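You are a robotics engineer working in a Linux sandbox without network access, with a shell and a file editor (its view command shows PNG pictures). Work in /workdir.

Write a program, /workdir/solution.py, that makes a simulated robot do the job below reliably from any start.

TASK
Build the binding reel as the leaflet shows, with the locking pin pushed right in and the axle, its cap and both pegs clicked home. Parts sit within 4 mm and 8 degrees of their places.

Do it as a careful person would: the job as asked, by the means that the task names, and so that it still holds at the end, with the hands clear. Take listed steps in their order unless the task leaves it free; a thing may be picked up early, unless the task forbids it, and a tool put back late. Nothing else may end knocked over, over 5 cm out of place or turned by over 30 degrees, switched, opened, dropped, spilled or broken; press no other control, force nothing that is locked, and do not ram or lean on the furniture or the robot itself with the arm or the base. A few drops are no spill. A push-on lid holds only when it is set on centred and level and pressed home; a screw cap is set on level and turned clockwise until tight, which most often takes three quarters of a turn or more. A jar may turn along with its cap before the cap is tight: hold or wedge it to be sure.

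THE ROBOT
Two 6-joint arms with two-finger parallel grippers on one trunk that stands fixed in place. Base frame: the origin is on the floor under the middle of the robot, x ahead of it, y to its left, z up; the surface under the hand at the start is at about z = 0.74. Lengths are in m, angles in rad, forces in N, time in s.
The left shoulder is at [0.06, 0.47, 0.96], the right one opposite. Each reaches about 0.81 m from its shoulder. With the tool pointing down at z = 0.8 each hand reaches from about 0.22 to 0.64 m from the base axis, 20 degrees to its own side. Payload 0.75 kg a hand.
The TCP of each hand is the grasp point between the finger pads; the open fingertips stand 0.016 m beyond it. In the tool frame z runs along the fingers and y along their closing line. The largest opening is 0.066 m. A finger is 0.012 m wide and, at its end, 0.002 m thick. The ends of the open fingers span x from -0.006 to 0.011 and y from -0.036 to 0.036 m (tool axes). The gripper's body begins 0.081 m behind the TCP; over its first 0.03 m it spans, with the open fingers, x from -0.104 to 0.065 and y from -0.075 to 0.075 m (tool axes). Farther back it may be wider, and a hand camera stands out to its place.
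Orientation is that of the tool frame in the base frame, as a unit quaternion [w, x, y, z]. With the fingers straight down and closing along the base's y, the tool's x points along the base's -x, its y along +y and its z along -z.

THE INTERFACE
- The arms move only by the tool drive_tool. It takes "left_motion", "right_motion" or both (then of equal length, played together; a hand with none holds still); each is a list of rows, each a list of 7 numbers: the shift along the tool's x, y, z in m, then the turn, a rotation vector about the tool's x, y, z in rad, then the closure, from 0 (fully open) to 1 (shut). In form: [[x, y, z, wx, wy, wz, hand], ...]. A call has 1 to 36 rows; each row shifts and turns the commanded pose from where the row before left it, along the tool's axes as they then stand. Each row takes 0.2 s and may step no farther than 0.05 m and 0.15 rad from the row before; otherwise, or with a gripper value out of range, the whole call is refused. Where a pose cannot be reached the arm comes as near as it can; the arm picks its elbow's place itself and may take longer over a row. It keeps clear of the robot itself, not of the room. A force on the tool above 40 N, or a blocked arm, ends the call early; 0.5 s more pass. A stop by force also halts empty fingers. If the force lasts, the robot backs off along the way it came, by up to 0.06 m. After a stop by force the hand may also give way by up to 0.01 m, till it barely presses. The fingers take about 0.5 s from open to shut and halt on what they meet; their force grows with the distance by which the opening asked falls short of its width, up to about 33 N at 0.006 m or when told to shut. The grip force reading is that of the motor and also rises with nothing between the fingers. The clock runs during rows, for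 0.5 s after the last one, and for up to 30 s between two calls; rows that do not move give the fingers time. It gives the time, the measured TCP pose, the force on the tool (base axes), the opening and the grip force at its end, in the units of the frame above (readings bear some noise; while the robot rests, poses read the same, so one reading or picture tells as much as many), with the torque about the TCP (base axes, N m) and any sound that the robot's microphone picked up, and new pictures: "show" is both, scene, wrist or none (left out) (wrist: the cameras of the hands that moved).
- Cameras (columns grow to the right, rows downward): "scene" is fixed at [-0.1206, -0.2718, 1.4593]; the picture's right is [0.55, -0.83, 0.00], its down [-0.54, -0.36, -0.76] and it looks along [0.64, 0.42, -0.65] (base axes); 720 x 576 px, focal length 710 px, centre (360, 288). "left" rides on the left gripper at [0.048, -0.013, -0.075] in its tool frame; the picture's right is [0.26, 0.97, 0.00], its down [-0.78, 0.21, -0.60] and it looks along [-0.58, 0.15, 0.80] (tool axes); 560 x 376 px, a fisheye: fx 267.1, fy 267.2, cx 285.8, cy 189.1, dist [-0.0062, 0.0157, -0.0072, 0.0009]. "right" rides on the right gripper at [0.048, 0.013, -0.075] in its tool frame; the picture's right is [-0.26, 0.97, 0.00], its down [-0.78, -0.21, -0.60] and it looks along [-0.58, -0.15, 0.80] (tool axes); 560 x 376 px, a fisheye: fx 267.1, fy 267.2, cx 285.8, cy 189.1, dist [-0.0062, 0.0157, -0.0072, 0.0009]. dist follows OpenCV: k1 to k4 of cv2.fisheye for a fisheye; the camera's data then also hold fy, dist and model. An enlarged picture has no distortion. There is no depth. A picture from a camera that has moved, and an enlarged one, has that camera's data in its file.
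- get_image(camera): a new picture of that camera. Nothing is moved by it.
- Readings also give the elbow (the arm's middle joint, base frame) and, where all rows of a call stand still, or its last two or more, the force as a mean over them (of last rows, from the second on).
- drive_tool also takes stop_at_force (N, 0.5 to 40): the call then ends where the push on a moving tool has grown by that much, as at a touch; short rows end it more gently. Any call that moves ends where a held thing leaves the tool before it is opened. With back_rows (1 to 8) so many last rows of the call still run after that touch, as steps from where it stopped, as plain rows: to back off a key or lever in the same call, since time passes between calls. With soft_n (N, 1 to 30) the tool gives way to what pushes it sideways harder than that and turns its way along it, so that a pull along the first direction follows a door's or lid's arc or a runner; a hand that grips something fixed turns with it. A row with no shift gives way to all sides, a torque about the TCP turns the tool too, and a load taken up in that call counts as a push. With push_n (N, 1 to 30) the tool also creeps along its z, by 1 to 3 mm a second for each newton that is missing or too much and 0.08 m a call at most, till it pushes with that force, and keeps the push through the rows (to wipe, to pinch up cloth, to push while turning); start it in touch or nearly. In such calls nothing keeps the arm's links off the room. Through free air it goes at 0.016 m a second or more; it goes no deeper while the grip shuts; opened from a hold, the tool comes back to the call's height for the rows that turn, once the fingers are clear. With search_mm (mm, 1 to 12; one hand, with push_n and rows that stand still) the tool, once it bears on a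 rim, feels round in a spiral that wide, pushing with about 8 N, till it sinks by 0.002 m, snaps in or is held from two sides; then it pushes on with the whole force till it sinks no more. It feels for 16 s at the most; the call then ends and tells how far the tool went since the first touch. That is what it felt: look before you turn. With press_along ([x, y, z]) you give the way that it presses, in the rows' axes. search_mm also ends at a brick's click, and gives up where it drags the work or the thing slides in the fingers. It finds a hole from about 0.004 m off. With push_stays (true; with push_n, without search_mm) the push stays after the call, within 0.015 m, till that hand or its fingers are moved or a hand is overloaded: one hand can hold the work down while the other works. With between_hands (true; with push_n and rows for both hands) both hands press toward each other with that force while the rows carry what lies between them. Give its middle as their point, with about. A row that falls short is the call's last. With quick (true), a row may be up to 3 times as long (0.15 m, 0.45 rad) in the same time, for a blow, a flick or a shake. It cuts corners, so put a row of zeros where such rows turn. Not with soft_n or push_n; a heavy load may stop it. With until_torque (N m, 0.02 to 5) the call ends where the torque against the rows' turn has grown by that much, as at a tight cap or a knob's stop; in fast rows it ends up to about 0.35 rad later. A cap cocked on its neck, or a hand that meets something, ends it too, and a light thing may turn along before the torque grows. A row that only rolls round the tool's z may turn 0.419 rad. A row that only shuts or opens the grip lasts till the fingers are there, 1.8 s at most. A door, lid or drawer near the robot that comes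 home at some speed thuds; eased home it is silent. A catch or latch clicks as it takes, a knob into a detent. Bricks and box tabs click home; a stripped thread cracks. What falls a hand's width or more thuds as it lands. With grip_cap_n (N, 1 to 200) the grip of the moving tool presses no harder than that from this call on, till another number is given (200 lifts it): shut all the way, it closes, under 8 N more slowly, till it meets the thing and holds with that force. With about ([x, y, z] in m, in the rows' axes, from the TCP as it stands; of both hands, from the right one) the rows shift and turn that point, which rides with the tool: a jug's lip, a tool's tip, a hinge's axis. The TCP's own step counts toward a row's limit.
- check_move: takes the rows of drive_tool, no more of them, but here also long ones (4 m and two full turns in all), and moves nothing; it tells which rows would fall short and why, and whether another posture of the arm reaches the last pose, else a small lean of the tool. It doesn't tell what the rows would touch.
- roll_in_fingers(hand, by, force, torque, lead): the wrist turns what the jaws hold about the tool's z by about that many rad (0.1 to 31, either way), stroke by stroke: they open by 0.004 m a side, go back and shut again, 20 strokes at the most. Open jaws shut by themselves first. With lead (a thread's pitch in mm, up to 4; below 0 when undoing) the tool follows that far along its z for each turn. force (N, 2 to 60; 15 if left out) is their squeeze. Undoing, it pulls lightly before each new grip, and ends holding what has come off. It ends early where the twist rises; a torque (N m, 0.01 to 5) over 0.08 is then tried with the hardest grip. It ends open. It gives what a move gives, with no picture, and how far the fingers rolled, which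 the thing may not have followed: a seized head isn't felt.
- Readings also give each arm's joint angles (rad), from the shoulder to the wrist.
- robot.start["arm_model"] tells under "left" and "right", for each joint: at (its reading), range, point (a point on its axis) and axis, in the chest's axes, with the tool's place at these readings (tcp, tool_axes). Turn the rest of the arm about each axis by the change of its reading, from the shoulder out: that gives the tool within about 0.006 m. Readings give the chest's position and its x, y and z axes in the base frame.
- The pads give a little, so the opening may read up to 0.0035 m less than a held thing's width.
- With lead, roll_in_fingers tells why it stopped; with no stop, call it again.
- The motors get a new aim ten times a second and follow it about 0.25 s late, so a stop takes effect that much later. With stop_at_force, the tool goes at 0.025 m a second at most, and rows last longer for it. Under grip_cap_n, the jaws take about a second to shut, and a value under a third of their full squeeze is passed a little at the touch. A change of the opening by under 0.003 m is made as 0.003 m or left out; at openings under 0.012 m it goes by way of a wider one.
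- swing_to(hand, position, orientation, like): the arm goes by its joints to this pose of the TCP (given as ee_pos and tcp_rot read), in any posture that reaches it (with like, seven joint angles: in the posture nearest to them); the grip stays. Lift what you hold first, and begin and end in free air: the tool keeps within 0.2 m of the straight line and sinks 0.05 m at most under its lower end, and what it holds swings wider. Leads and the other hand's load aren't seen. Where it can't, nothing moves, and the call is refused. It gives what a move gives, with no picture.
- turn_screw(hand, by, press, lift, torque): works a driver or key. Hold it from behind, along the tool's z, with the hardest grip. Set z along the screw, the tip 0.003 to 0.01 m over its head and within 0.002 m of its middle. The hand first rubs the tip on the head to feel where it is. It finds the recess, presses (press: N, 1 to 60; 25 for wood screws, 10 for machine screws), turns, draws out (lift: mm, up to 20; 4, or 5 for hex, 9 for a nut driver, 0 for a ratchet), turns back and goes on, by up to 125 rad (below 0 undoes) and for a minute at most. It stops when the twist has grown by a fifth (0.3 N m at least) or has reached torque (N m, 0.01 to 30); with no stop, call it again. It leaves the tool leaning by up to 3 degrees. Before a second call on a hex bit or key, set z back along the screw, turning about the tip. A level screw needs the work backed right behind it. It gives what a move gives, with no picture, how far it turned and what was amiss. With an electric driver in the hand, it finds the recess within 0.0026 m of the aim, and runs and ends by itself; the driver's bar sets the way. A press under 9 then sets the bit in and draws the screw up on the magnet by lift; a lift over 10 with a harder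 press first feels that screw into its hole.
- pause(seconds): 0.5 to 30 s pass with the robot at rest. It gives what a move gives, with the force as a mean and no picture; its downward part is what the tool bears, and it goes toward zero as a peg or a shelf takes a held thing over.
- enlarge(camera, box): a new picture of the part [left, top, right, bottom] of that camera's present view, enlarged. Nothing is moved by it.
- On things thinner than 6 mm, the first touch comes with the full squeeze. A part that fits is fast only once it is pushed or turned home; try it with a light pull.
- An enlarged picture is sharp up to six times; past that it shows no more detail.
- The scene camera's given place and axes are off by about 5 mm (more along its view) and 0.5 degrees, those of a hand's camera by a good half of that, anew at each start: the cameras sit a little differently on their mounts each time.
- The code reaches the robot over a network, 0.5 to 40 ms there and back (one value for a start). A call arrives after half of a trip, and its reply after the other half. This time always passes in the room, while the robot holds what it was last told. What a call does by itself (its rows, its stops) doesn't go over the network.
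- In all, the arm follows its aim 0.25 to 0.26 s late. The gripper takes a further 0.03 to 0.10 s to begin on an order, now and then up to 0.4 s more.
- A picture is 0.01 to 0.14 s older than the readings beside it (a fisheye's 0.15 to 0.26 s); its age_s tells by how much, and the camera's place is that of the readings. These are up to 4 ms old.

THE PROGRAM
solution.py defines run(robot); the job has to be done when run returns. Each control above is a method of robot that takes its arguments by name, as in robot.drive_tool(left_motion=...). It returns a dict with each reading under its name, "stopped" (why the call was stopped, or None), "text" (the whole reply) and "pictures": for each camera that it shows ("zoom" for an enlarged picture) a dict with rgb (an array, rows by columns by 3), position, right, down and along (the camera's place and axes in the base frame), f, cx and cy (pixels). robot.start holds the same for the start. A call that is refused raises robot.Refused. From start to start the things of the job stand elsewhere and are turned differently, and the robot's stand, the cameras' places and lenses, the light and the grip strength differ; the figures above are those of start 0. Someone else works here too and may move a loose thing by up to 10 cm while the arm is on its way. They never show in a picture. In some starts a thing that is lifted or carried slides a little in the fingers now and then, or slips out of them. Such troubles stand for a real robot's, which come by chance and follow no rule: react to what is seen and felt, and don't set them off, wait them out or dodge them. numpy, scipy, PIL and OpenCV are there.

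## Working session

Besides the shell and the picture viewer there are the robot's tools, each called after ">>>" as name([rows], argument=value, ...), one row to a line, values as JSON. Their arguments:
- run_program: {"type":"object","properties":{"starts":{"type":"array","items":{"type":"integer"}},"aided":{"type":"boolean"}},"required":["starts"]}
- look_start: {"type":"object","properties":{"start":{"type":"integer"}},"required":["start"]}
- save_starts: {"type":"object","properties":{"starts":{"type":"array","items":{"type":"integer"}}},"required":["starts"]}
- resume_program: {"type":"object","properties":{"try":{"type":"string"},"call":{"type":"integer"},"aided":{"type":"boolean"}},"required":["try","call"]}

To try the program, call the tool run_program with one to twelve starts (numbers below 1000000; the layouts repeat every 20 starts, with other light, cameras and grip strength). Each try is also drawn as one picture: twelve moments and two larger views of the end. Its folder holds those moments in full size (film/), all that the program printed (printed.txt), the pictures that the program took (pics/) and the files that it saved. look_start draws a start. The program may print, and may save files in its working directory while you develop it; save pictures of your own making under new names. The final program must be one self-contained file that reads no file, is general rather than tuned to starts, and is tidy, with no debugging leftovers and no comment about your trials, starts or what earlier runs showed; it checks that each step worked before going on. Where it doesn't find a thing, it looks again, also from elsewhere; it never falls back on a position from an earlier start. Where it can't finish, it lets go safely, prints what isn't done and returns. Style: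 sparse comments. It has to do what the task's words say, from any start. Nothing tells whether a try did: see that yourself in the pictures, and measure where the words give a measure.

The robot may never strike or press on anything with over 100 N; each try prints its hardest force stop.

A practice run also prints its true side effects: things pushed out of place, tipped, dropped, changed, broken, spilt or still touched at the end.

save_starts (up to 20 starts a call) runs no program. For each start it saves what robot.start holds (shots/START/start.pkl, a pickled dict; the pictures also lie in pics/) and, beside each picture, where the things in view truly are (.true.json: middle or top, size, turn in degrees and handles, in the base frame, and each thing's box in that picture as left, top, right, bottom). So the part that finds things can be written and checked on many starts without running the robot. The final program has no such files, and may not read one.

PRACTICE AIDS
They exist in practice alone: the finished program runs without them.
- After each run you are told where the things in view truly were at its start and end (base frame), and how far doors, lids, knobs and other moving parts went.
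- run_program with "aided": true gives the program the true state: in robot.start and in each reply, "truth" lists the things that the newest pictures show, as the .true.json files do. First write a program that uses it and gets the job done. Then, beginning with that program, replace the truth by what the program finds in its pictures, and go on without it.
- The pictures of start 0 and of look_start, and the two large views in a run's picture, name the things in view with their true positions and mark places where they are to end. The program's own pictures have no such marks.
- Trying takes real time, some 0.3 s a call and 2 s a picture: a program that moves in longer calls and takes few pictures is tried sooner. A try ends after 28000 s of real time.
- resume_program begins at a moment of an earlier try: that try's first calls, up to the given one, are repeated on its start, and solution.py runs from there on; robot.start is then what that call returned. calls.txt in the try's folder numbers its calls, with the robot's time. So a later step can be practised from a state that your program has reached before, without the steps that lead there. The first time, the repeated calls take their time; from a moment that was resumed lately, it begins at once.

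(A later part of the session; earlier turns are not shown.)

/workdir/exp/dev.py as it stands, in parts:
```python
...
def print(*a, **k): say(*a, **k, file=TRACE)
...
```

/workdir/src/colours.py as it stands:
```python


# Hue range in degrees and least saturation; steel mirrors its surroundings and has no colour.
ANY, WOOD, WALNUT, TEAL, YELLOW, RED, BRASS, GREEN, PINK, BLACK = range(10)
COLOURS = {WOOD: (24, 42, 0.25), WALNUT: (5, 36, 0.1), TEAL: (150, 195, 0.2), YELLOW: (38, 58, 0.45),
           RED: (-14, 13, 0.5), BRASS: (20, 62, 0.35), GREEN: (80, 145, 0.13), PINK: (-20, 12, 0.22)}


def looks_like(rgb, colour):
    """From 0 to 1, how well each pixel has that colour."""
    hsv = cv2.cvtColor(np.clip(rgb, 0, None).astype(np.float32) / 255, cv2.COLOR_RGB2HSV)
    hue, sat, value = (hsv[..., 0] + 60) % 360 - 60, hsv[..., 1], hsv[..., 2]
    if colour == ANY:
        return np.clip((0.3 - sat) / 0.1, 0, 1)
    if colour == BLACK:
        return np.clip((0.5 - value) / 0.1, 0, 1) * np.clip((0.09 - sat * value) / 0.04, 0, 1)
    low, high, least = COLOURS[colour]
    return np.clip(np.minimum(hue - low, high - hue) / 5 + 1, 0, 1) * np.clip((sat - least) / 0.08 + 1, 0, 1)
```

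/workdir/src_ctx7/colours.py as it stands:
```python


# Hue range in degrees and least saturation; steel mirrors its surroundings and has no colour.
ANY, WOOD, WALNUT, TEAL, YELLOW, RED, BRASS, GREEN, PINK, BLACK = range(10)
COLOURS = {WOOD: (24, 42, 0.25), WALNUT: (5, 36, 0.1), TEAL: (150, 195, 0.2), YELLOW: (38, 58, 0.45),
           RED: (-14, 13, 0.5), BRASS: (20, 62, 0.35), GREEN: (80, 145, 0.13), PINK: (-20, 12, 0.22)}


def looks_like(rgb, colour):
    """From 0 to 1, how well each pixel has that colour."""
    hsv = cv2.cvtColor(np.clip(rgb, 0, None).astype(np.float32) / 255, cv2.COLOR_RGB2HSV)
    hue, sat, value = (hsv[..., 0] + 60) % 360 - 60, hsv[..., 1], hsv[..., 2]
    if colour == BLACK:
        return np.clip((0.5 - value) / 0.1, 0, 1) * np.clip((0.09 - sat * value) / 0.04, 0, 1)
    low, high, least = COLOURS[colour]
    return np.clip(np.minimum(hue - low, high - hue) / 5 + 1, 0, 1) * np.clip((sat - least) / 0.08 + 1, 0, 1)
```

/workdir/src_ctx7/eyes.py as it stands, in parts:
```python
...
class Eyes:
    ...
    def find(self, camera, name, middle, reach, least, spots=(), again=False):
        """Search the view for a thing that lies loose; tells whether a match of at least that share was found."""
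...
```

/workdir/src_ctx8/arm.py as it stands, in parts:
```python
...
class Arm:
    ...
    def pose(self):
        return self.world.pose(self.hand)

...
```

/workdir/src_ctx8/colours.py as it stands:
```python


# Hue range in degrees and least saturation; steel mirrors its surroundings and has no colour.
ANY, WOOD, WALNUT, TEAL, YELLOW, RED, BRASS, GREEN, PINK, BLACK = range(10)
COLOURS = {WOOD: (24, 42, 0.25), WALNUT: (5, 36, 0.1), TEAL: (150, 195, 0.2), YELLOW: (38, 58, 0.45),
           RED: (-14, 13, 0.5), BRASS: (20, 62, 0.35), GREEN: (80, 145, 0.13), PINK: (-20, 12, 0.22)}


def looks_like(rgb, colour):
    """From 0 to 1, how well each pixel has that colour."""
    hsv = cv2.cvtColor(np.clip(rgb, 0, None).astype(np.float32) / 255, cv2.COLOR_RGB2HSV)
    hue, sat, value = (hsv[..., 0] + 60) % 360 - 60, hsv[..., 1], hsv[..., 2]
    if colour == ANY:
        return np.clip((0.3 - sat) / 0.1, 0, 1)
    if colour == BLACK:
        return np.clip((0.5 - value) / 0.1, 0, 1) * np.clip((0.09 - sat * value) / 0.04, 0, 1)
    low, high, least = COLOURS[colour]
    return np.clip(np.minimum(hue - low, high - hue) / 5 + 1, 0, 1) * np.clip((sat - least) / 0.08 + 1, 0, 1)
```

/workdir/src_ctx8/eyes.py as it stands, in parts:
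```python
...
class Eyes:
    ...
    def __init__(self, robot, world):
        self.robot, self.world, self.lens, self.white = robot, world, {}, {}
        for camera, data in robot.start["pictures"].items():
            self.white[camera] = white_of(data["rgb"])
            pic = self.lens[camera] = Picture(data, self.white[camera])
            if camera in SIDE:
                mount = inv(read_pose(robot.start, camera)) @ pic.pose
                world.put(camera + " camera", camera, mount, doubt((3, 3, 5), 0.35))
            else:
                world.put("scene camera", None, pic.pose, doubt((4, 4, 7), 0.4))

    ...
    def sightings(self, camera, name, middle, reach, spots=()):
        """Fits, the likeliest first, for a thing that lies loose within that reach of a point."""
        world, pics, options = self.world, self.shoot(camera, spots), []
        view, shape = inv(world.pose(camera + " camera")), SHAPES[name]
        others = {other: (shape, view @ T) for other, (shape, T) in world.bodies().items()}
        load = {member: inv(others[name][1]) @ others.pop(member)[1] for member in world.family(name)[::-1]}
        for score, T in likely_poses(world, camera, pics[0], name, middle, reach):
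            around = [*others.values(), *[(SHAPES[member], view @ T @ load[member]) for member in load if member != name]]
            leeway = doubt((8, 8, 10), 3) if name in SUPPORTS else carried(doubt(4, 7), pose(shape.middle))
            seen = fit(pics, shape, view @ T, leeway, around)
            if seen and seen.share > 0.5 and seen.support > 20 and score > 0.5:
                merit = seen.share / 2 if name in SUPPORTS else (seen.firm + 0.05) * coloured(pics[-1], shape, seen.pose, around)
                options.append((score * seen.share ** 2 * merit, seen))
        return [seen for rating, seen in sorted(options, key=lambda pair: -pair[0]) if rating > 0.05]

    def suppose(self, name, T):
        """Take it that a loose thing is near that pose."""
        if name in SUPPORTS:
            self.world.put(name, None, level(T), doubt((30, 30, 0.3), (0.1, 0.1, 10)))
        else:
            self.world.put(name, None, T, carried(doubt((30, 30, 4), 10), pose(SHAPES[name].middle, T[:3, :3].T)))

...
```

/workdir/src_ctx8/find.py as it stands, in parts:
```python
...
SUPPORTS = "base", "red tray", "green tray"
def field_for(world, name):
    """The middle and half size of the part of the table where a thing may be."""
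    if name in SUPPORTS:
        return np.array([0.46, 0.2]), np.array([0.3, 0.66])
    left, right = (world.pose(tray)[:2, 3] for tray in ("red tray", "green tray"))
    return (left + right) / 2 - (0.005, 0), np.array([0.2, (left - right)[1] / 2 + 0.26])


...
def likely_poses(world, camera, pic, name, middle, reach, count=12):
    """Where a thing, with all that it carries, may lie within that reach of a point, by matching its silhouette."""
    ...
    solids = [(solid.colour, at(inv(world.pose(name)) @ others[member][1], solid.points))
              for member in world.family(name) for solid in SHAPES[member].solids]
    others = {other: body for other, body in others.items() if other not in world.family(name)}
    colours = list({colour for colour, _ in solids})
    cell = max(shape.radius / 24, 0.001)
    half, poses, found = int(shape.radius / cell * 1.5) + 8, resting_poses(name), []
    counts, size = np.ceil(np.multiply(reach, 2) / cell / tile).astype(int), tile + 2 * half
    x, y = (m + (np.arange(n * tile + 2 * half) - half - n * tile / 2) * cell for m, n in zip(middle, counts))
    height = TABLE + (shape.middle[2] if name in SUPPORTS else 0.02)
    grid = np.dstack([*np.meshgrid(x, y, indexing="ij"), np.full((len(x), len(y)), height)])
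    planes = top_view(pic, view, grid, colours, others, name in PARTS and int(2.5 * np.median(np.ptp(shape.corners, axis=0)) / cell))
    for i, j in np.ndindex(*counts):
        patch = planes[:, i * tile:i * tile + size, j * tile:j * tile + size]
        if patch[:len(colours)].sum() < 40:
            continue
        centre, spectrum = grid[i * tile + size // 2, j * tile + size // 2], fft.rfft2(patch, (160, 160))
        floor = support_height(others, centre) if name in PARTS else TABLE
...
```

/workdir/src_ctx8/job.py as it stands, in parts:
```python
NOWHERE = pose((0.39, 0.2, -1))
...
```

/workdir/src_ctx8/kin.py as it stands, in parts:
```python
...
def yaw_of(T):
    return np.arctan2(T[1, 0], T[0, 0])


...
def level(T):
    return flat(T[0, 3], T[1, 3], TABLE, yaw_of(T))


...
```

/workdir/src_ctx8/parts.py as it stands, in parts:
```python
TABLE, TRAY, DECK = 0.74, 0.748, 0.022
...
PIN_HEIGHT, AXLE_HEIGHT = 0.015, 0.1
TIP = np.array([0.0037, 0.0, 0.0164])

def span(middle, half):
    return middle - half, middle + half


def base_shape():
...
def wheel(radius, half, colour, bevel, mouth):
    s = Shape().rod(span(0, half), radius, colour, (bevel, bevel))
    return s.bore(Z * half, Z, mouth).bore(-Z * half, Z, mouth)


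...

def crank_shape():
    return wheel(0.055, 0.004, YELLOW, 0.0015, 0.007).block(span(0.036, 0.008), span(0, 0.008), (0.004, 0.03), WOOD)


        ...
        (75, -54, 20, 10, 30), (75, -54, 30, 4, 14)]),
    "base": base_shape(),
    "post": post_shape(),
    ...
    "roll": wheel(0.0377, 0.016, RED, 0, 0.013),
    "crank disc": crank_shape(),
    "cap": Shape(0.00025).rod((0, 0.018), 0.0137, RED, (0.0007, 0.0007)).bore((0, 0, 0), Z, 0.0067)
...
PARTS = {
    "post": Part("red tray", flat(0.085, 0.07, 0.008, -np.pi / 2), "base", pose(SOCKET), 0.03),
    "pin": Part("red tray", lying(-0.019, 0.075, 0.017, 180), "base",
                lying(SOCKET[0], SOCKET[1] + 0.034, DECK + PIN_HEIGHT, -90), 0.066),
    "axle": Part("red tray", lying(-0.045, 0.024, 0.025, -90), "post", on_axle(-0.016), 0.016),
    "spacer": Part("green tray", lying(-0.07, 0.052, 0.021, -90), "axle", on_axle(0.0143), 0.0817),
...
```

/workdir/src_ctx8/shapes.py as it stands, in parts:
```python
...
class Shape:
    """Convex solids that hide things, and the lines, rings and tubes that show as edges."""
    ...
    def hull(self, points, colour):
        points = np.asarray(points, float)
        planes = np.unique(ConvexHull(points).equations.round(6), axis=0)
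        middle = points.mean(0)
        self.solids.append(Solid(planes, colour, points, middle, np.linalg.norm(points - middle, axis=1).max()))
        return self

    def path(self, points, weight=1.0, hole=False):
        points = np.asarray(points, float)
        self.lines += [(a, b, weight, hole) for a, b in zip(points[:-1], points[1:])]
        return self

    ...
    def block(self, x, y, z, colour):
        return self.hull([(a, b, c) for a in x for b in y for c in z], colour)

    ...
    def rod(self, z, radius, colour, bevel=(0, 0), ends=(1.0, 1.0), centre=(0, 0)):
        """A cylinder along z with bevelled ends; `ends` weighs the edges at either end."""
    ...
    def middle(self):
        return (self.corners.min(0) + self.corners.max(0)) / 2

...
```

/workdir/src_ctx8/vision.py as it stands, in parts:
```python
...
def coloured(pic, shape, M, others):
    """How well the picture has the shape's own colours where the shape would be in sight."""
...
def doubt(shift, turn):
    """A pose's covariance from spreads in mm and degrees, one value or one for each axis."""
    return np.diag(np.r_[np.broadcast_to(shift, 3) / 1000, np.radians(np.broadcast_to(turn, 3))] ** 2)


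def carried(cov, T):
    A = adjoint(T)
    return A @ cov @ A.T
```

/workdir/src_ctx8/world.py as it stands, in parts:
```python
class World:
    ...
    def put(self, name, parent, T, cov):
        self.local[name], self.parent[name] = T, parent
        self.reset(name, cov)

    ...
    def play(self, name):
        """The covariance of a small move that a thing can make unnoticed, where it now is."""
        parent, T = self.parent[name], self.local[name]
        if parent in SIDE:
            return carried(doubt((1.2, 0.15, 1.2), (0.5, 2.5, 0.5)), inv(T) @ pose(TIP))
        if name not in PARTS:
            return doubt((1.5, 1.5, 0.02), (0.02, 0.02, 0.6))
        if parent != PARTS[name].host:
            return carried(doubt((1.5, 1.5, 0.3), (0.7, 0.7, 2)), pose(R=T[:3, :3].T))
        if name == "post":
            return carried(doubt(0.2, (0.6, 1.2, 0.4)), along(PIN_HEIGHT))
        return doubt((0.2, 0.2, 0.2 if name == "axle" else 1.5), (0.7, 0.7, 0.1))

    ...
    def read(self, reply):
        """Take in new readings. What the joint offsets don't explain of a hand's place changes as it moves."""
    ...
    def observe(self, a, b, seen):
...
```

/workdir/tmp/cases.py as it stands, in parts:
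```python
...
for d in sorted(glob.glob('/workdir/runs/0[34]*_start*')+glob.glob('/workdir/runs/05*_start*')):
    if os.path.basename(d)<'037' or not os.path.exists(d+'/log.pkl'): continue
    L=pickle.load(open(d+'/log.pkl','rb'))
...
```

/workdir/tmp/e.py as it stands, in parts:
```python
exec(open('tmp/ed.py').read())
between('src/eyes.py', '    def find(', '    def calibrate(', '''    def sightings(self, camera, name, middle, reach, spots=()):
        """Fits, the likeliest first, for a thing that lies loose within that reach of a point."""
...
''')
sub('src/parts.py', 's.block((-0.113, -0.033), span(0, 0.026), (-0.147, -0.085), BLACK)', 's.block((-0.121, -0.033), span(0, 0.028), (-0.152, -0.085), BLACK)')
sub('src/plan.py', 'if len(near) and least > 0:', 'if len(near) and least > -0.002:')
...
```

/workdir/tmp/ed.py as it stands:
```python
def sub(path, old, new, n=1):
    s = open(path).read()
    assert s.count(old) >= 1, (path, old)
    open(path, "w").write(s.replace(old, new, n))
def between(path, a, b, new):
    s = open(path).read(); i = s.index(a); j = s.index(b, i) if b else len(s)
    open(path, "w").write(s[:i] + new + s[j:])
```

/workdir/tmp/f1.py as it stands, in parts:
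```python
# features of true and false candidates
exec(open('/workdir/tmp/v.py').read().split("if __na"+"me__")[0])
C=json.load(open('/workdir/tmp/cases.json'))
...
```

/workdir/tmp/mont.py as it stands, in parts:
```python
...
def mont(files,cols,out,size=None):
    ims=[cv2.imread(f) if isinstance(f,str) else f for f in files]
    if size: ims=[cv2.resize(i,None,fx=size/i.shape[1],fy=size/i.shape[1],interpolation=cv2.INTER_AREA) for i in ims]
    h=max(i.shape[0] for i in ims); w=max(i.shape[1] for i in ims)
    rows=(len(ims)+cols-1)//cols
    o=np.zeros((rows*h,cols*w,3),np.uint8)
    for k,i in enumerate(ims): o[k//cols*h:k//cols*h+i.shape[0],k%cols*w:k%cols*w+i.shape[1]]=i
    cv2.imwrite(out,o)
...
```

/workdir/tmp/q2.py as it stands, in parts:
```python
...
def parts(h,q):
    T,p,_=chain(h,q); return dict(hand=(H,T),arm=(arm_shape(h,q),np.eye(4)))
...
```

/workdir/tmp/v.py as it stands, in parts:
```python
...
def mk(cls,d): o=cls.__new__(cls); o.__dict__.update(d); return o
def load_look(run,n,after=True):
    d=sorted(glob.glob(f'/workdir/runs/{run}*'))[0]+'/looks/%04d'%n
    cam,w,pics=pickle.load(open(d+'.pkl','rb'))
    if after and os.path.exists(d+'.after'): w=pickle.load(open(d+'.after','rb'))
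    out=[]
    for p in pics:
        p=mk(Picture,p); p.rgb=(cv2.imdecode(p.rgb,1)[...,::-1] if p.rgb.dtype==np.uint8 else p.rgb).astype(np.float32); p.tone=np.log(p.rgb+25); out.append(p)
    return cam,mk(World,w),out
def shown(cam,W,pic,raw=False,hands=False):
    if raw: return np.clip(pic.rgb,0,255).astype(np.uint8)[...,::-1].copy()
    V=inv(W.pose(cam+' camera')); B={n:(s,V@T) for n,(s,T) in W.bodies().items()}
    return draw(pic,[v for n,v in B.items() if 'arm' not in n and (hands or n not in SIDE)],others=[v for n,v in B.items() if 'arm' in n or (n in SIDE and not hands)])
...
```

```bash
cd /workdir; pkill -f p5.py; cat tmp/p2.py; python3 - <<'EOF'
import sys; sys.path.insert(0,'tmp')
from ed import *
sub('src/colours.py','PINK, BLACK = range(10)','PINK, BLACK, WHITE = range(11)')
sub('src/colours.py','''    if colour == BLACK:
''','''    if colour == WHITE:
        return np.clip((0.25 - sat) / 0.1, 0, 1) * np.clip((value - 0.7) / 0.12, 0, 1)
    if colour == BLACK:
''')
sub('src/parts.py','''def crank_shape():
    return wheel(0.055, 0.004, YELLOW, 0.0015, 0.007).block(span(0.036, 0.008), span(0, 0.008), (0.004, 0.03), WOOD)
''','''def leaflet_shape():
    board = [(-0.0965, -0.21, 0), (-0.0965, 0.21, 0), (0.053, 0.21, 0.265), (0.053, -0.21, 0.265)]
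    return Shape(0.003).hull(board + [(0.0965, -0.21, 0), (0.0965, 0.21, 0)], WHITE).path(board + board[:1])


def with_handle(shape):
    return shape.rod((0.004, 0.03), 0.007, WOOD, (0, 0.0015), (0.5, 1), HANDLE[:2])
''')
sub('src/parts.py','"crank disc": crank_shape(),','"crank disc": with_handle(wheel(0.055, 0.004, YELLOW, 0.0015, 0.007)),')
sub('src/parts.py','''    "base": base_shape(),''','''    "leaflet": leaflet_shape(),
    "base": base_shape(),''')
sub('src/parts.py','TIP = np.array(','HANDLE = np.array([0.036, 0, 0])\nTIP = np.array(')
sub('src/find.py','''    if name in SUPPORTS:
        return np.array([0.46, 0.2]), np.array([0.3, 0.66])
''','''    if name not in PARTS:
        return np.array([0.46 + 0.25 * (name == "leaflet"), 0.2]), np.array([0.3, 0.66])
''')
sub('src/find.py','height = TABLE + (shape.middle[2] if name in SUPPORTS else 0.02)','height = TABLE + (0.02 if name in PARTS else shape.middle[2])')
sub('src/eyes.py','leeway = doubt((8, 8, 10), 3) if name in SUPPORTS else carried(doubt(4, 7), pose(shape.middle))','leeway = carried(doubt(4, 7), pose(shape.middle)) if name in PARTS else doubt((8, 8, 10), 3)')
sub('src/eyes.py','merit = seen.share / 2 if name in SUPPORTS else (seen.firm + 0.05) * coloured(pics[-1], shape, seen.pose, around)','merit = (seen.firm + 0.05) * coloured(pics[-1], shape, seen.pose, around) if name in PARTS else seen.share / 2')
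sub('src/eyes.py','''        if name in SUPPORTS:
            self.world.put(name, None, level(T)''','''        if name not in PARTS:
            self.world.put(name, None, level(T)''')
EOF
cat > tmp/l2.py <<'EOF'
exec(open('/workdir/tmp/v.py').read().split("if __na"+"me__")[0])
import re
for r in sys.argv[1:]:
    run=r.split('/')[-1]
    for f in sorted(glob.glob(r+'/looks/*.pkl'))[:6]:
        cam,W,pics=load_look(run,int(f[-8:-4]),False)
        if cam=='scene': break
    W.put('leaflet',None,NOWHERE,doubt(1,1)); E=mk(Eyes,dict(world=W)); E.shoot=lambda *a:pics
    t=time.time(); S=E.sightings('scene','leaflet',*field_for(W,'leaflet'))
    c=likely_poses(W,'scene',pics[0],'leaflet',*field_for(W,'leaflet'))
    L=pickle.load(open(r+'/log.pkl','rb')); tr=[t for l in L for t in l[3].get('truth') or [] if 'leaflet' in t['name']]
    out=''
    for s in S[:2]:
        T=W.pose('scene camera')@s.pose; out+=f' {s.share:.2f}/{s.support:.0f} {T[:3,3]*1000} {np.degrees(yaw_of(T)):.0f} |'
    print(run,'%.2f'%c[0][0],out,tr and (tr[0]['centre'],tr[0]['yaw']+90),'%.1fs'%(time.time()-t))
EOF
python3 tmp/l2.py runs/041* runs/040* runs/038*
```

```text
exec(open('/workdir/tmp/p1.py').read().split("if __name__")[0])
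rng=np.random.default_rng(0)
for s in map(int,sys.argv[1:]):
    W=world_of(s%20)
    while s>=20:
        B=W.pose('base'); d=rng.uniform(.04,.1)*np.exp(1j*rng.uniform(0,7)); p,y=planar(B); y+=rng.normal()*.15
        if base_clearance(W,p+d,y)>.002: W.local['base']=flat((p+d).real,(p+d).imag,TABLE,y); break
    goal=base_station(W); out=[]; t=time.time(); rooms={h:Room(W,h) for h in SIDE}
    y0=np.degrees(wrap(yaw_of(W.pose('base'))-yaw_of(goal)))
    for i in range(20):
        B=W.pose('base')
        if distance(B,goal)<.035 and abs(wrap(yaw_of(B)-3.02))<.25 and station_rating(rooms,B)>min(station_rating(rooms,goal)-.12,.7): break
        pl=plan_shove(W,goal,list(SIDE)); k=0
        if not pl: out.append('STOP'); break
        sh,h,P=pl
        p,y=shoved(*planar(B),sh,rng.uniform(.85,1.15)); y+=rng.normal()*.03; out.append(f'{h[0]}{"*"*k}{np.degrees(wrap(y-yaw_of(B))):.0f}')
        W.local['base']=flat(p.real,p.imag,TABLE,y)
    print(s,'%.0f:'%y0,*out,apart(B,goal)[[0,1,5]]*[1e3,1e3,57],'%.2f/%.2f'%(station_rating(rooms,B),station_rating(rooms,goal)),'(%.0fs)'%(time.time()-t),flush=True)
041_start61 0.97  0.92/182 [756.19 198.02 742.43] 1 | ([0.749, 0.21, 0.873], 1.0) 2.0s
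041_start63 0.81  0.93/200 [826.47 246.45 727.66] -8 | 0.56/59 [940.49 244.04 734.18] 173 | ([0.827, 0.244, 0.873], -7.0) 1.9s
041_start66 0.57  0.90/141 [796.15 157.22 735.97] 8 | ([0.768, 0.17, 0.873], 8.0) 1.7s
041_start68 0.49  ([0.76, 0.099, 0.873], 14.0) 1.6s
041_start70 0.53  ([0.7, 0.282, 0.873], 1.0) 1.8s
041_start75 0.58  0.80/162 [826.8  251.42 730.48] 7 | ([0.815, 0.257, 0.873], 6.0) 1.9s
040_start41 0.95  0.93/188 [747.3  197.04 729.48] 1 | ([0.75, 0.209, 0.873], 1.0) 1.8s
040_start42 0.87  0.90/190 [776.75 164.88 730.34] 7 | ([0.766, 0.177, 0.873], 6.0) 1.9s
040_start44 0.85  0.92/169 [810.71 190.08 734.14] 10 | ([0.795, 0.198, 0.873], 10.0) 1.9s
040_start46 0.58  0.77/87 [768.53 186.54 732.64] 7 | ([0.768, 0.17, 0.873], 8.0) 1.7s
040_start47 0.93  0.93/176 [791.05 241.95 728.25] -1 | 0.56/50 [910.62 164.43 728.21] 179 | ([0.784, 0.249, 0.873], -1.0) 1.8s
040_start49 0.69  0.80/108 [743.43 218.22 737.11] 9 | 0.77/32 [861.85 319.89 732.37] -171 | ([0.748, 0.22, 0.873], 9.0) 1.7s
040_start50 0.84  0.94/216 [698.88 270.2  726.43] 2 | ([0.7, 0.281, 0.873], 1.0) 2.0s
040_start52 0.80  0.77/92 [841.88 310.14 741.73] -13 | 0.62/142 [933.1  350.67 712.57] -4 | ([0.827, 0.297, 0.873], -12.0) 1.7s
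040_start55 0.53  0.93/162 [833.01 257.63 731.32] 6 | ([0.815, 0.257, 0.873], 6.0) 1.7s
040_start56 0.66  0.98/144 [788.35  94.43 730.59] 7 | 0.81/55 [907.5   78.03 733.69] -173 | ([0.778, 0.099, 0.873], 8.0) 1.8s
040_start57 0.82  0.81/98 [808.85 285.33 735.56] 5 | 0.54/56 [939.78 374.77 730.65] -172 | ([0.807, 0.26, 0.873], 5.0) 1.7s
040_start58 0.44  ([0.726, 0.15, 0.873], 0.0) 1.6s
038_start20 0.68  0.80/91 [802.17 175.83 739.61] -5 | 0.57/61 [992.53  54.55 717.8 ] 172 | ([0.795, 0.184, 0.873], -7.0) 2.0s
038_start21 0.30  ([0.75, 0.209, 0.873], 1.0) 1.7s
038_start23 0.92  0.91/148 [822.06 264.94 727.07] -8 | 0.52/44 [940.05 288.44 733.25] 173 | ([0.827, 0.244, 0.873], -7.0) 1.8s
038_start25 0.50  ([0.814, 0.09, 0.873], 4.0) 1.8s
038_start28 0.44  ([0.76, 0.099, 0.873], 14.0) 1.8s
038_start30 0.67  0.66/71 [704.9  295.33 732.12] -0 | ([0.7, 0.281, 0.873], 1.0) 1.8s
038_start31 0.65  0.80/90 [755.75 298.63 722.99] 11 | 0.74/50 [860.19 420.78 730.07] -170 | ([0.763, 0.275, 0.873], 11.0) 1.8s
038_start32 0.57  0.64/140 [827.28 284.03 738.8 ] -11 | 0.59/57 [964.88 219.28 731.73] 170 | ([0.827, 0.297, 0.873], -12.0) 1.7s
038_start33 0.46  ([0.724, 0.313, 0.873], -1.0) 1.5s
038_start34 1.09  1.00/211 [754.73 184.75 745.4 ] -2 | 0.99/97 [884.19 182.58 735.15] 178 | ([0.759, 0.188, 0.873], -2.0) 1.9s
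038_start36 0.97  0.93/192 [767.69 100.24 730.75] 8 | 0.53/51 [884.4  164.18 733.87] -171 | ([0.778, 0.099, 0.873], 8.0) 1.9s
038_start39 0.50  ([0.689, 0.187, 0.873], 6.0) 1.8s
```

```bash
cd /workdir; cat > tmp/l3.py <<'EOF'
exec(open('/workdir/tmp/v.py').read().split("if __na"+"me__")[0])
ims=[]
for run in sys.argv[1:]:
    r='/workdir/runs/'+run
    for f in sorted(glob.glob(r+'/looks/*.pkl'))[:6]:
        cam,W,pics=load_look(run,int(f[-8:-4]),False)
        if cam=='scene': break
    im=shown(cam,W,pics[0],True); m=(looks_like(pics[0].rgb,WHITE)*255).astype(np.uint8)
    ims+=[im,cv2.cvtColor(m,cv2.COLOR_GRAY2BGR)]
    v=pics[0].rgb.max(2); print(run,np.percentile(v,[50,80,90,95,98]))
mont(ims,4,'/workdir/tmp/a.png',350)
EOF
rm tmp/a.png; python3 tmp/l3.py 041_start68 041_start70 040_start58 038_start21 038_start25 038_start33 038_start39 041_start66
```

```text
041_start68 [122. 141. 150. 178. 197.]
041_start70 [114. 142. 162. 198. 210.]
040_start58 [135. 177. 190. 224. 240.]
038_start21 [104. 137. 162. 197. 207.]
038_start25 [124. 146. 164. 175. 193.]
038_start33 [108. 139. 153. 173. 190.]
038_start39 [117. 171. 212. 231. 242.]
041_start66 [151. 170. 180. 201. 239.]
```

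View /workdir/tmp/a.png

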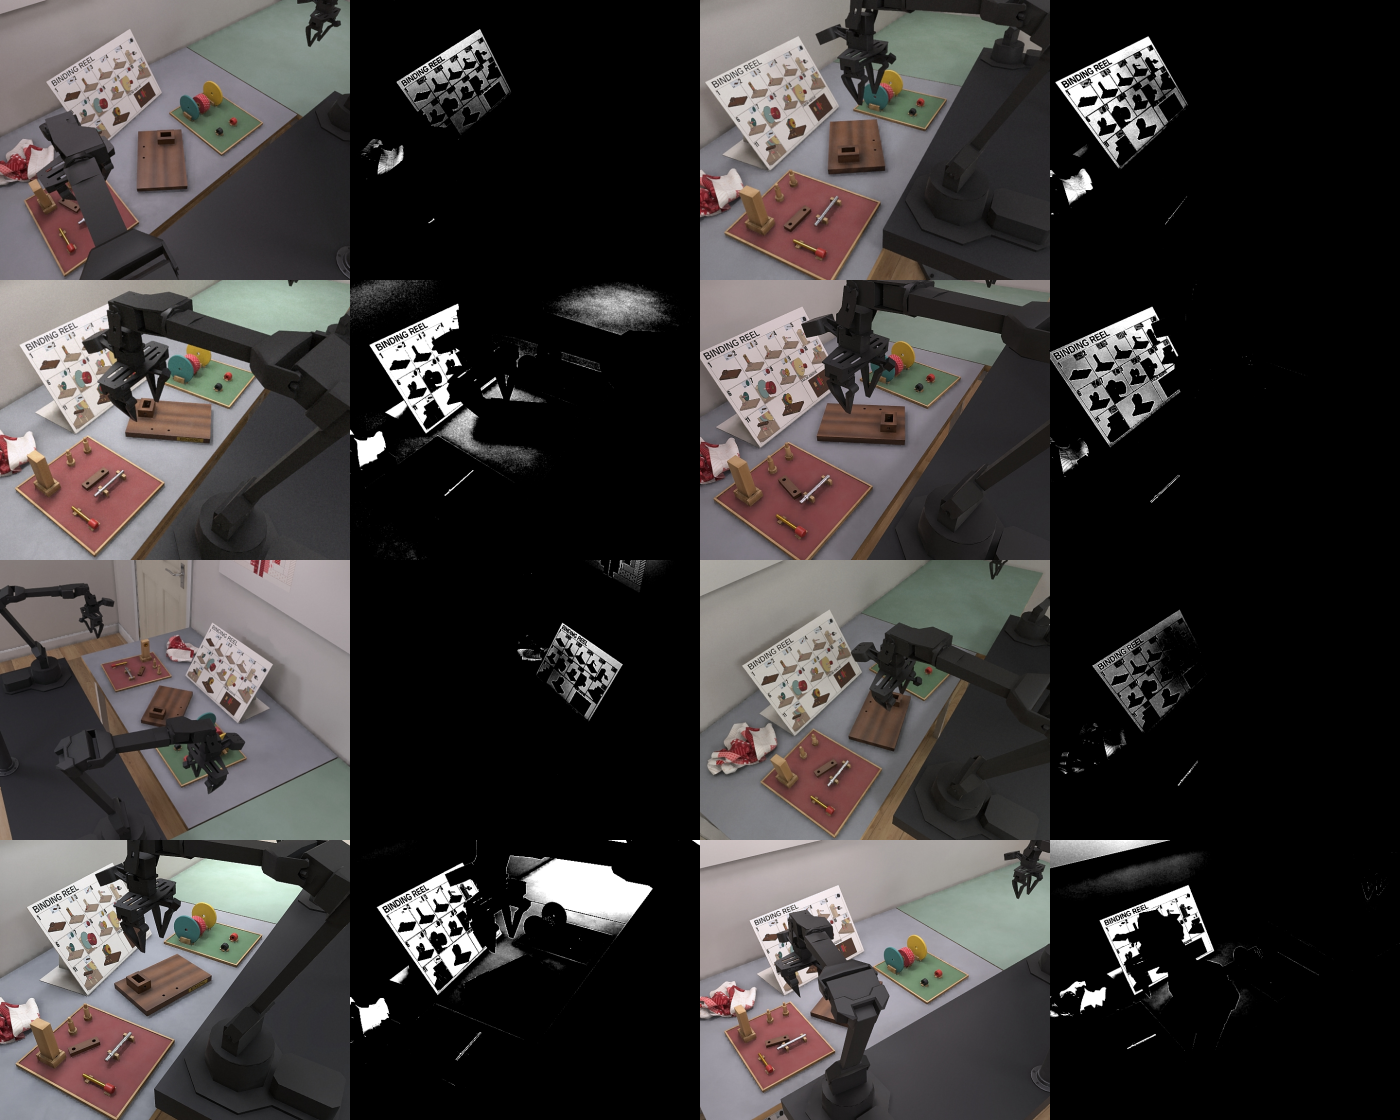

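```bash
cd /workdir; python3 - <<'EOF'
import sys; sys.path.insert(0,'tmp')
from ed import *
sub('src/colours.py','np.clip((value - 0.7) / 0.12, 0, 1)','np.clip((value - 0.55) / 0.25, 0, 1)')
sub('src/eyes.py','seen.support > 20 and score > 0.5:','seen.support > 20 and score > (0.25 if name == "leaflet" else 0.5):')
sub('tmp/l2.py',"""    for s in S[:2]:
        T=W.pose('scene camera')@s.pose; out""","""    for s in S[:1]:
        E.suppose('leaflet',W.pose('scene camera')@s.pose); W.observe('scene camera','leaflet',s); T=W.pose('leaflet'); out""")
EOF
python3 tmp/l2.py runs/041* runs/040* runs/038*
```

```text
041_start61 0.81  0.90/180 [757.53 199.73 740.  ] 1 | ([0.749, 0.21, 0.873], 1.0) 2.0s
041_start63 0.83  0.93/203 [825.8  247.32 739.99] -8 | ([0.827, 0.244, 0.873], -7.0) 1.9s
041_start66 0.44  0.87/133 [807.38 152.68 740.  ] 8 | ([0.768, 0.17, 0.873], 8.0) 1.8s
041_start68 0.73  0.96/155 [765.32  91.33 740.  ] 15 | ([0.76, 0.099, 0.873], 14.0) 1.9s
041_start70 0.73  0.85/104 [707.06 278.39 739.99] 2 | ([0.7, 0.282, 0.873], 1.0) 1.9s
041_start75 0.72  0.93/183 [825.12 253.84 739.99] 7 | ([0.815, 0.257, 0.873], 6.0) 2.0s
040_start41 0.68  0.93/189 [745.52 200.16 739.99] 2 | ([0.75, 0.209, 0.873], 1.0) 1.7s
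040_start42 0.76  0.92/194 [776.37 162.59 739.99] 6 | ([0.766, 0.177, 0.873], 6.0) 1.9s
040_start44 0.65  0.74/134 [823.61 182.25 739.99] 10 | ([0.795, 0.198, 0.873], 10.0) 1.8s
040_start46 0.65  ([0.768, 0.17, 0.873], 8.0) 1.7s
040_start47 0.73  0.93/176 [789.88 242.55 739.99] -1 | ([0.784, 0.249, 0.873], -1.0) 1.9s
040_start49 0.69  0.87/116 [744.76 219.39 740.  ] 9 | ([0.748, 0.22, 0.873], 9.0) 1.7s
040_start50 0.67  0.94/216 [696.89 272.35 739.99] 2 | ([0.7, 0.281, 0.873], 1.0) 1.8s
040_start52 0.58  0.63/145 [882.97 322.79 739.99] -9 | ([0.827, 0.297, 0.873], -12.0) 1.7s
040_start55 0.39  0.99/176 [826.36 264.18 740.  ] 6 | ([0.815, 0.257, 0.873], 6.0) 1.8s
040_start56 0.55  0.99/146 [782.29  98.75 740.  ] 8 | ([0.778, 0.099, 0.873], 8.0) 1.8s
040_start57 0.74  0.84/102 [809.04 282.12 740.  ] 5 | ([0.807, 0.26, 0.873], 5.0) 1.9s
040_start58 0.50  ([0.726, 0.15, 0.873], 0.0) 1.6s
038_start20 0.64  0.86/97 [805.99 172.34 740.  ] -5 | ([0.795, 0.184, 0.873], -7.0) 1.8s
038_start21 0.50  0.76/57 [751.19 197.48 740.  ] 1 | ([0.75, 0.209, 0.873], 1.0) 1.8s
038_start23 0.85  0.86/149 [821.52 265.62 740.  ] -8 | ([0.827, 0.244, 0.873], -7.0) 1.9s
038_start25 0.73  0.89/154 [816.88  94.7  740.  ] 3 | ([0.814, 0.09, 0.873], 4.0) 1.9s
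038_start28 0.55  0.97/140 [762.72  77.75 740.  ] 14 | ([0.76, 0.099, 0.873], 14.0) 2.0s
038_start30 0.72  0.79/82 [705.67 295.83 739.99] -0 | ([0.7, 0.281, 0.873], 1.0) 1.9s
038_start31 0.61  ([0.763, 0.275, 0.873], 11.0) 1.9s
038_start32 0.76  0.93/175 [827.59 284.58 740.  ] -11 | ([0.827, 0.297, 0.873], -12.0) 1.8s
038_start33 0.69  0.94/170 [730.87 310.07 740.  ] -1 | ([0.724, 0.313, 0.873], -1.0) 1.9s
038_start34 1.11  1.00/212 [754.95 185.38 740.  ] -2 | ([0.759, 0.188, 0.873], -2.0) 1.9s
038_start36 0.94  0.93/193 [767.97 100.66 740.  ] 7 | ([0.778, 0.099, 0.873], 8.0) 2.0s
038_start39 0.57  ([0.689, 0.187, 0.873], 6.0) 1.7s
```

```bash
cd /workdir; mkdir -p tmp/leaf; cp src/*.py tmp/leaf/; cp src_ctx8/{colours,eyes,find,parts}.py src/; python3 - <<'EOF'
import sys; sys.path.insert(0,'tmp')
from ed import *
sub('src/parts.py','''def crank_shape():
    return wheel(0.055, 0.004, YELLOW, 0.0015, 0.007).block(span(0.036, 0.008), span(0, 0.008), (0.004, 0.03), WOOD)
''','''def with_handle(shape):
    return shape.rod((0.004, 0.03), 0.007, WOOD, (0, 0.0015), (0.5, 1), HANDLE[:2])
''')
sub('src/parts.py','"crank disc": crank_shape(),','"crank disc": with_handle(wheel(0.055, 0.004, YELLOW, 0.0015, 0.007)),')
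sub('src/parts.py','TIP = np.array(','HANDLE = np.array([0.036, 0, 0])\nTIP = np.array(')
EOF
grep -n "crank disc" runs/041_start70/trace.txt runs/041_start63/trace.txt| cut -c1-170 | head -40
```

```text
runs/041_start70/trace.txt:278:fetch crank disc from green tray right 1.1 [ 0.17 -0.01 -0.98]
runs/041_start70/trace.txt:279: #591 r: green tray 0.70/0.53/245 0.5mm 0.4d; crank disc 0.86/0.81/654 0.8mm 0.1d
runs/041_start70/trace.txt:282: #603 r: crank disc 0.84/0.81/583 0.8mm 0.4d
runs/041_start70/trace.txt:284:place crank disc 0.82 [-0.05  0.94 -0.32]
runs/041_start70/trace.txt:285: #607 r: post 0.85/0.82/40 1.7mm 0.4d; axle 0.87/0.72/157 1.2mm 0.5d; crank disc 0.73/0.27/502 3.5mm 3.3d
runs/041_start70/trace.txt:286: #611 s: post 0.69/0.55/101 0.3mm 0.0d; axle 0.76/0.70/132 0.2mm 0.0d; crank disc 0.81/0.61/595 3.2mm 1.4d
runs/041_start70/trace.txt:287: #614 r: post 0.91/0.85/54 0.7mm 0.1d; axle 0.94/0.13/126 0.9mm 0.5d; crank disc 0.72/0.24/495 2.4mm 1.3d
runs/041_start70/trace.txt:294: #631 r: post 0.59/0.31/68 0.6mm 0.8d; post 0.60/0.33/74 1.0mm 2.3d; axle 0.80/0.57/112 1.7mm 0.6d; crank disc 0.72/0.22/481 0.4mm 0.2d
runs/041_start70/trace.txt:298: #639 r: post 0.95/0.93/178 3.5mm 0.2d; axle 0.64/0.61/122 2.1mm 0.8d; axle 0.64/0.62/122 1.5mm 1.7d; crank disc 0.33/0.01/118 10.7mm 1.7d;
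runs/041_start70/trace.txt:299: #642 s: post 0.75/0.59/376 2.6mm 0.5d; axle 0.62/0.48/125 1.2mm 0.7d; axle 0.67/0.48/130 0.4mm 1.5d; crank disc 0.84/0.74/594 1.7mm 0.3d
runs/041_start70/trace.txt:301:  TRUE crank disc age 0 [-14.14   0.18  -2.  ] tilt 92 base [0.337, 0.189, 0.766] -177.0
runs/041_start70/trace.txt:302:== crank disc call 642 t 1149.5 real 1772 cpu 298
runs/041_start63/trace.txt:260:fetch crank disc from green tray right 0.51 [ 0.34 -0.   -0.94]
runs/041_start63/trace.txt:261: #553 r: green tray 0.70/0.57/326 1.6mm 0.1d; crank disc 0.73/0.69/565 1.1mm 0.2d
runs/041_start63/trace.txt:264: #563 r: crank disc 0.73/0.71/571 0.4mm 0.4d
runs/041_start63/trace.txt:266:place crank disc 0.42 [ 0.04  0.77 -0.64]
runs/041_start63/trace.txt:270:SEARCH crank disc [ 0.51 -0.1   1.05]
runs/041_start63/trace.txt:271: #571 find s crank disc True 0.81/0.73/129 [ 548. -154.  757.] 0.81/0.73/130 [ 547. -154.  758.] 0.80/0.71/128 [ 547. -154.  757.] true [0.
runs/041_start63/trace.txt:273: #579 find r crank disc True 0.85/0.77/570 [ 546. -154.  761.] 0.85/0.78/573 [ 546. -154.  761.] 0.85/0.77/571 [ 546. -154.  761.] true [0.
runs/041_start63/trace.txt:274:fetch crank disc from None right 0.03 [ 0.16  0.27 -0.95]
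runs/041_start63/trace.txt:275: #585 r: crank disc 0.85/0.77/603 1.2mm 0.5d
runs/041_start63/trace.txt:278: #602 r: crank disc 0.78/0.70/446 1.0mm 2.8d
runs/041_start63/trace.txt:280:  TRUE crank disc age 0 [-134.3   246.07  -54.  ] tilt 157 base [0.443, 0.128, 0.766] 176.0
runs/041_start63/trace.txt:281:== crank disc call 602 t 915.3 real 1517 cpu 220
```

```bash
cd /workdir; ls; wc -l src/*.py; cat build.sh; ls runs | tail -20
```

```text
__pycache__
build.sh
exp
pics
runs
shots
solution.py
src
src_ctx4
src_ctx6
src_ctx7
src_ctx8
start0
tmp
   143 src/arm.py
    18 src/colours.py
   103 src/eyes.py
   117 src/find.py
   209 src/fitting.py
   382 src/job.py
   145 src/kin.py
   136 src/parts.py
   324 src/plan.py
   133 src/shapes.py
   131 src/slide.py
   208 src/vision.py
   122 src/world.py
  2171 total
#!/bin/bash
# usage: build.sh [extra dev files...]
cd /workdir
f=""; for m in kin shapes colours vision parts world arm eyes find plan slide fitting job; do [ -f src/$m.py ] && f="$f src/$m.py"; done
cat $f "$@" > solution.py && python3 -m py_compile solution.py
040_start55
040_start56
040_start57
040_start58
041_start61
041_start63
041_start66
041_start68
041_start70
041_start75
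042_start20
042_start21
042_start22
042_start23
042_start25
042_start28
043_start22
043_start24
043_start25
043_start28
```

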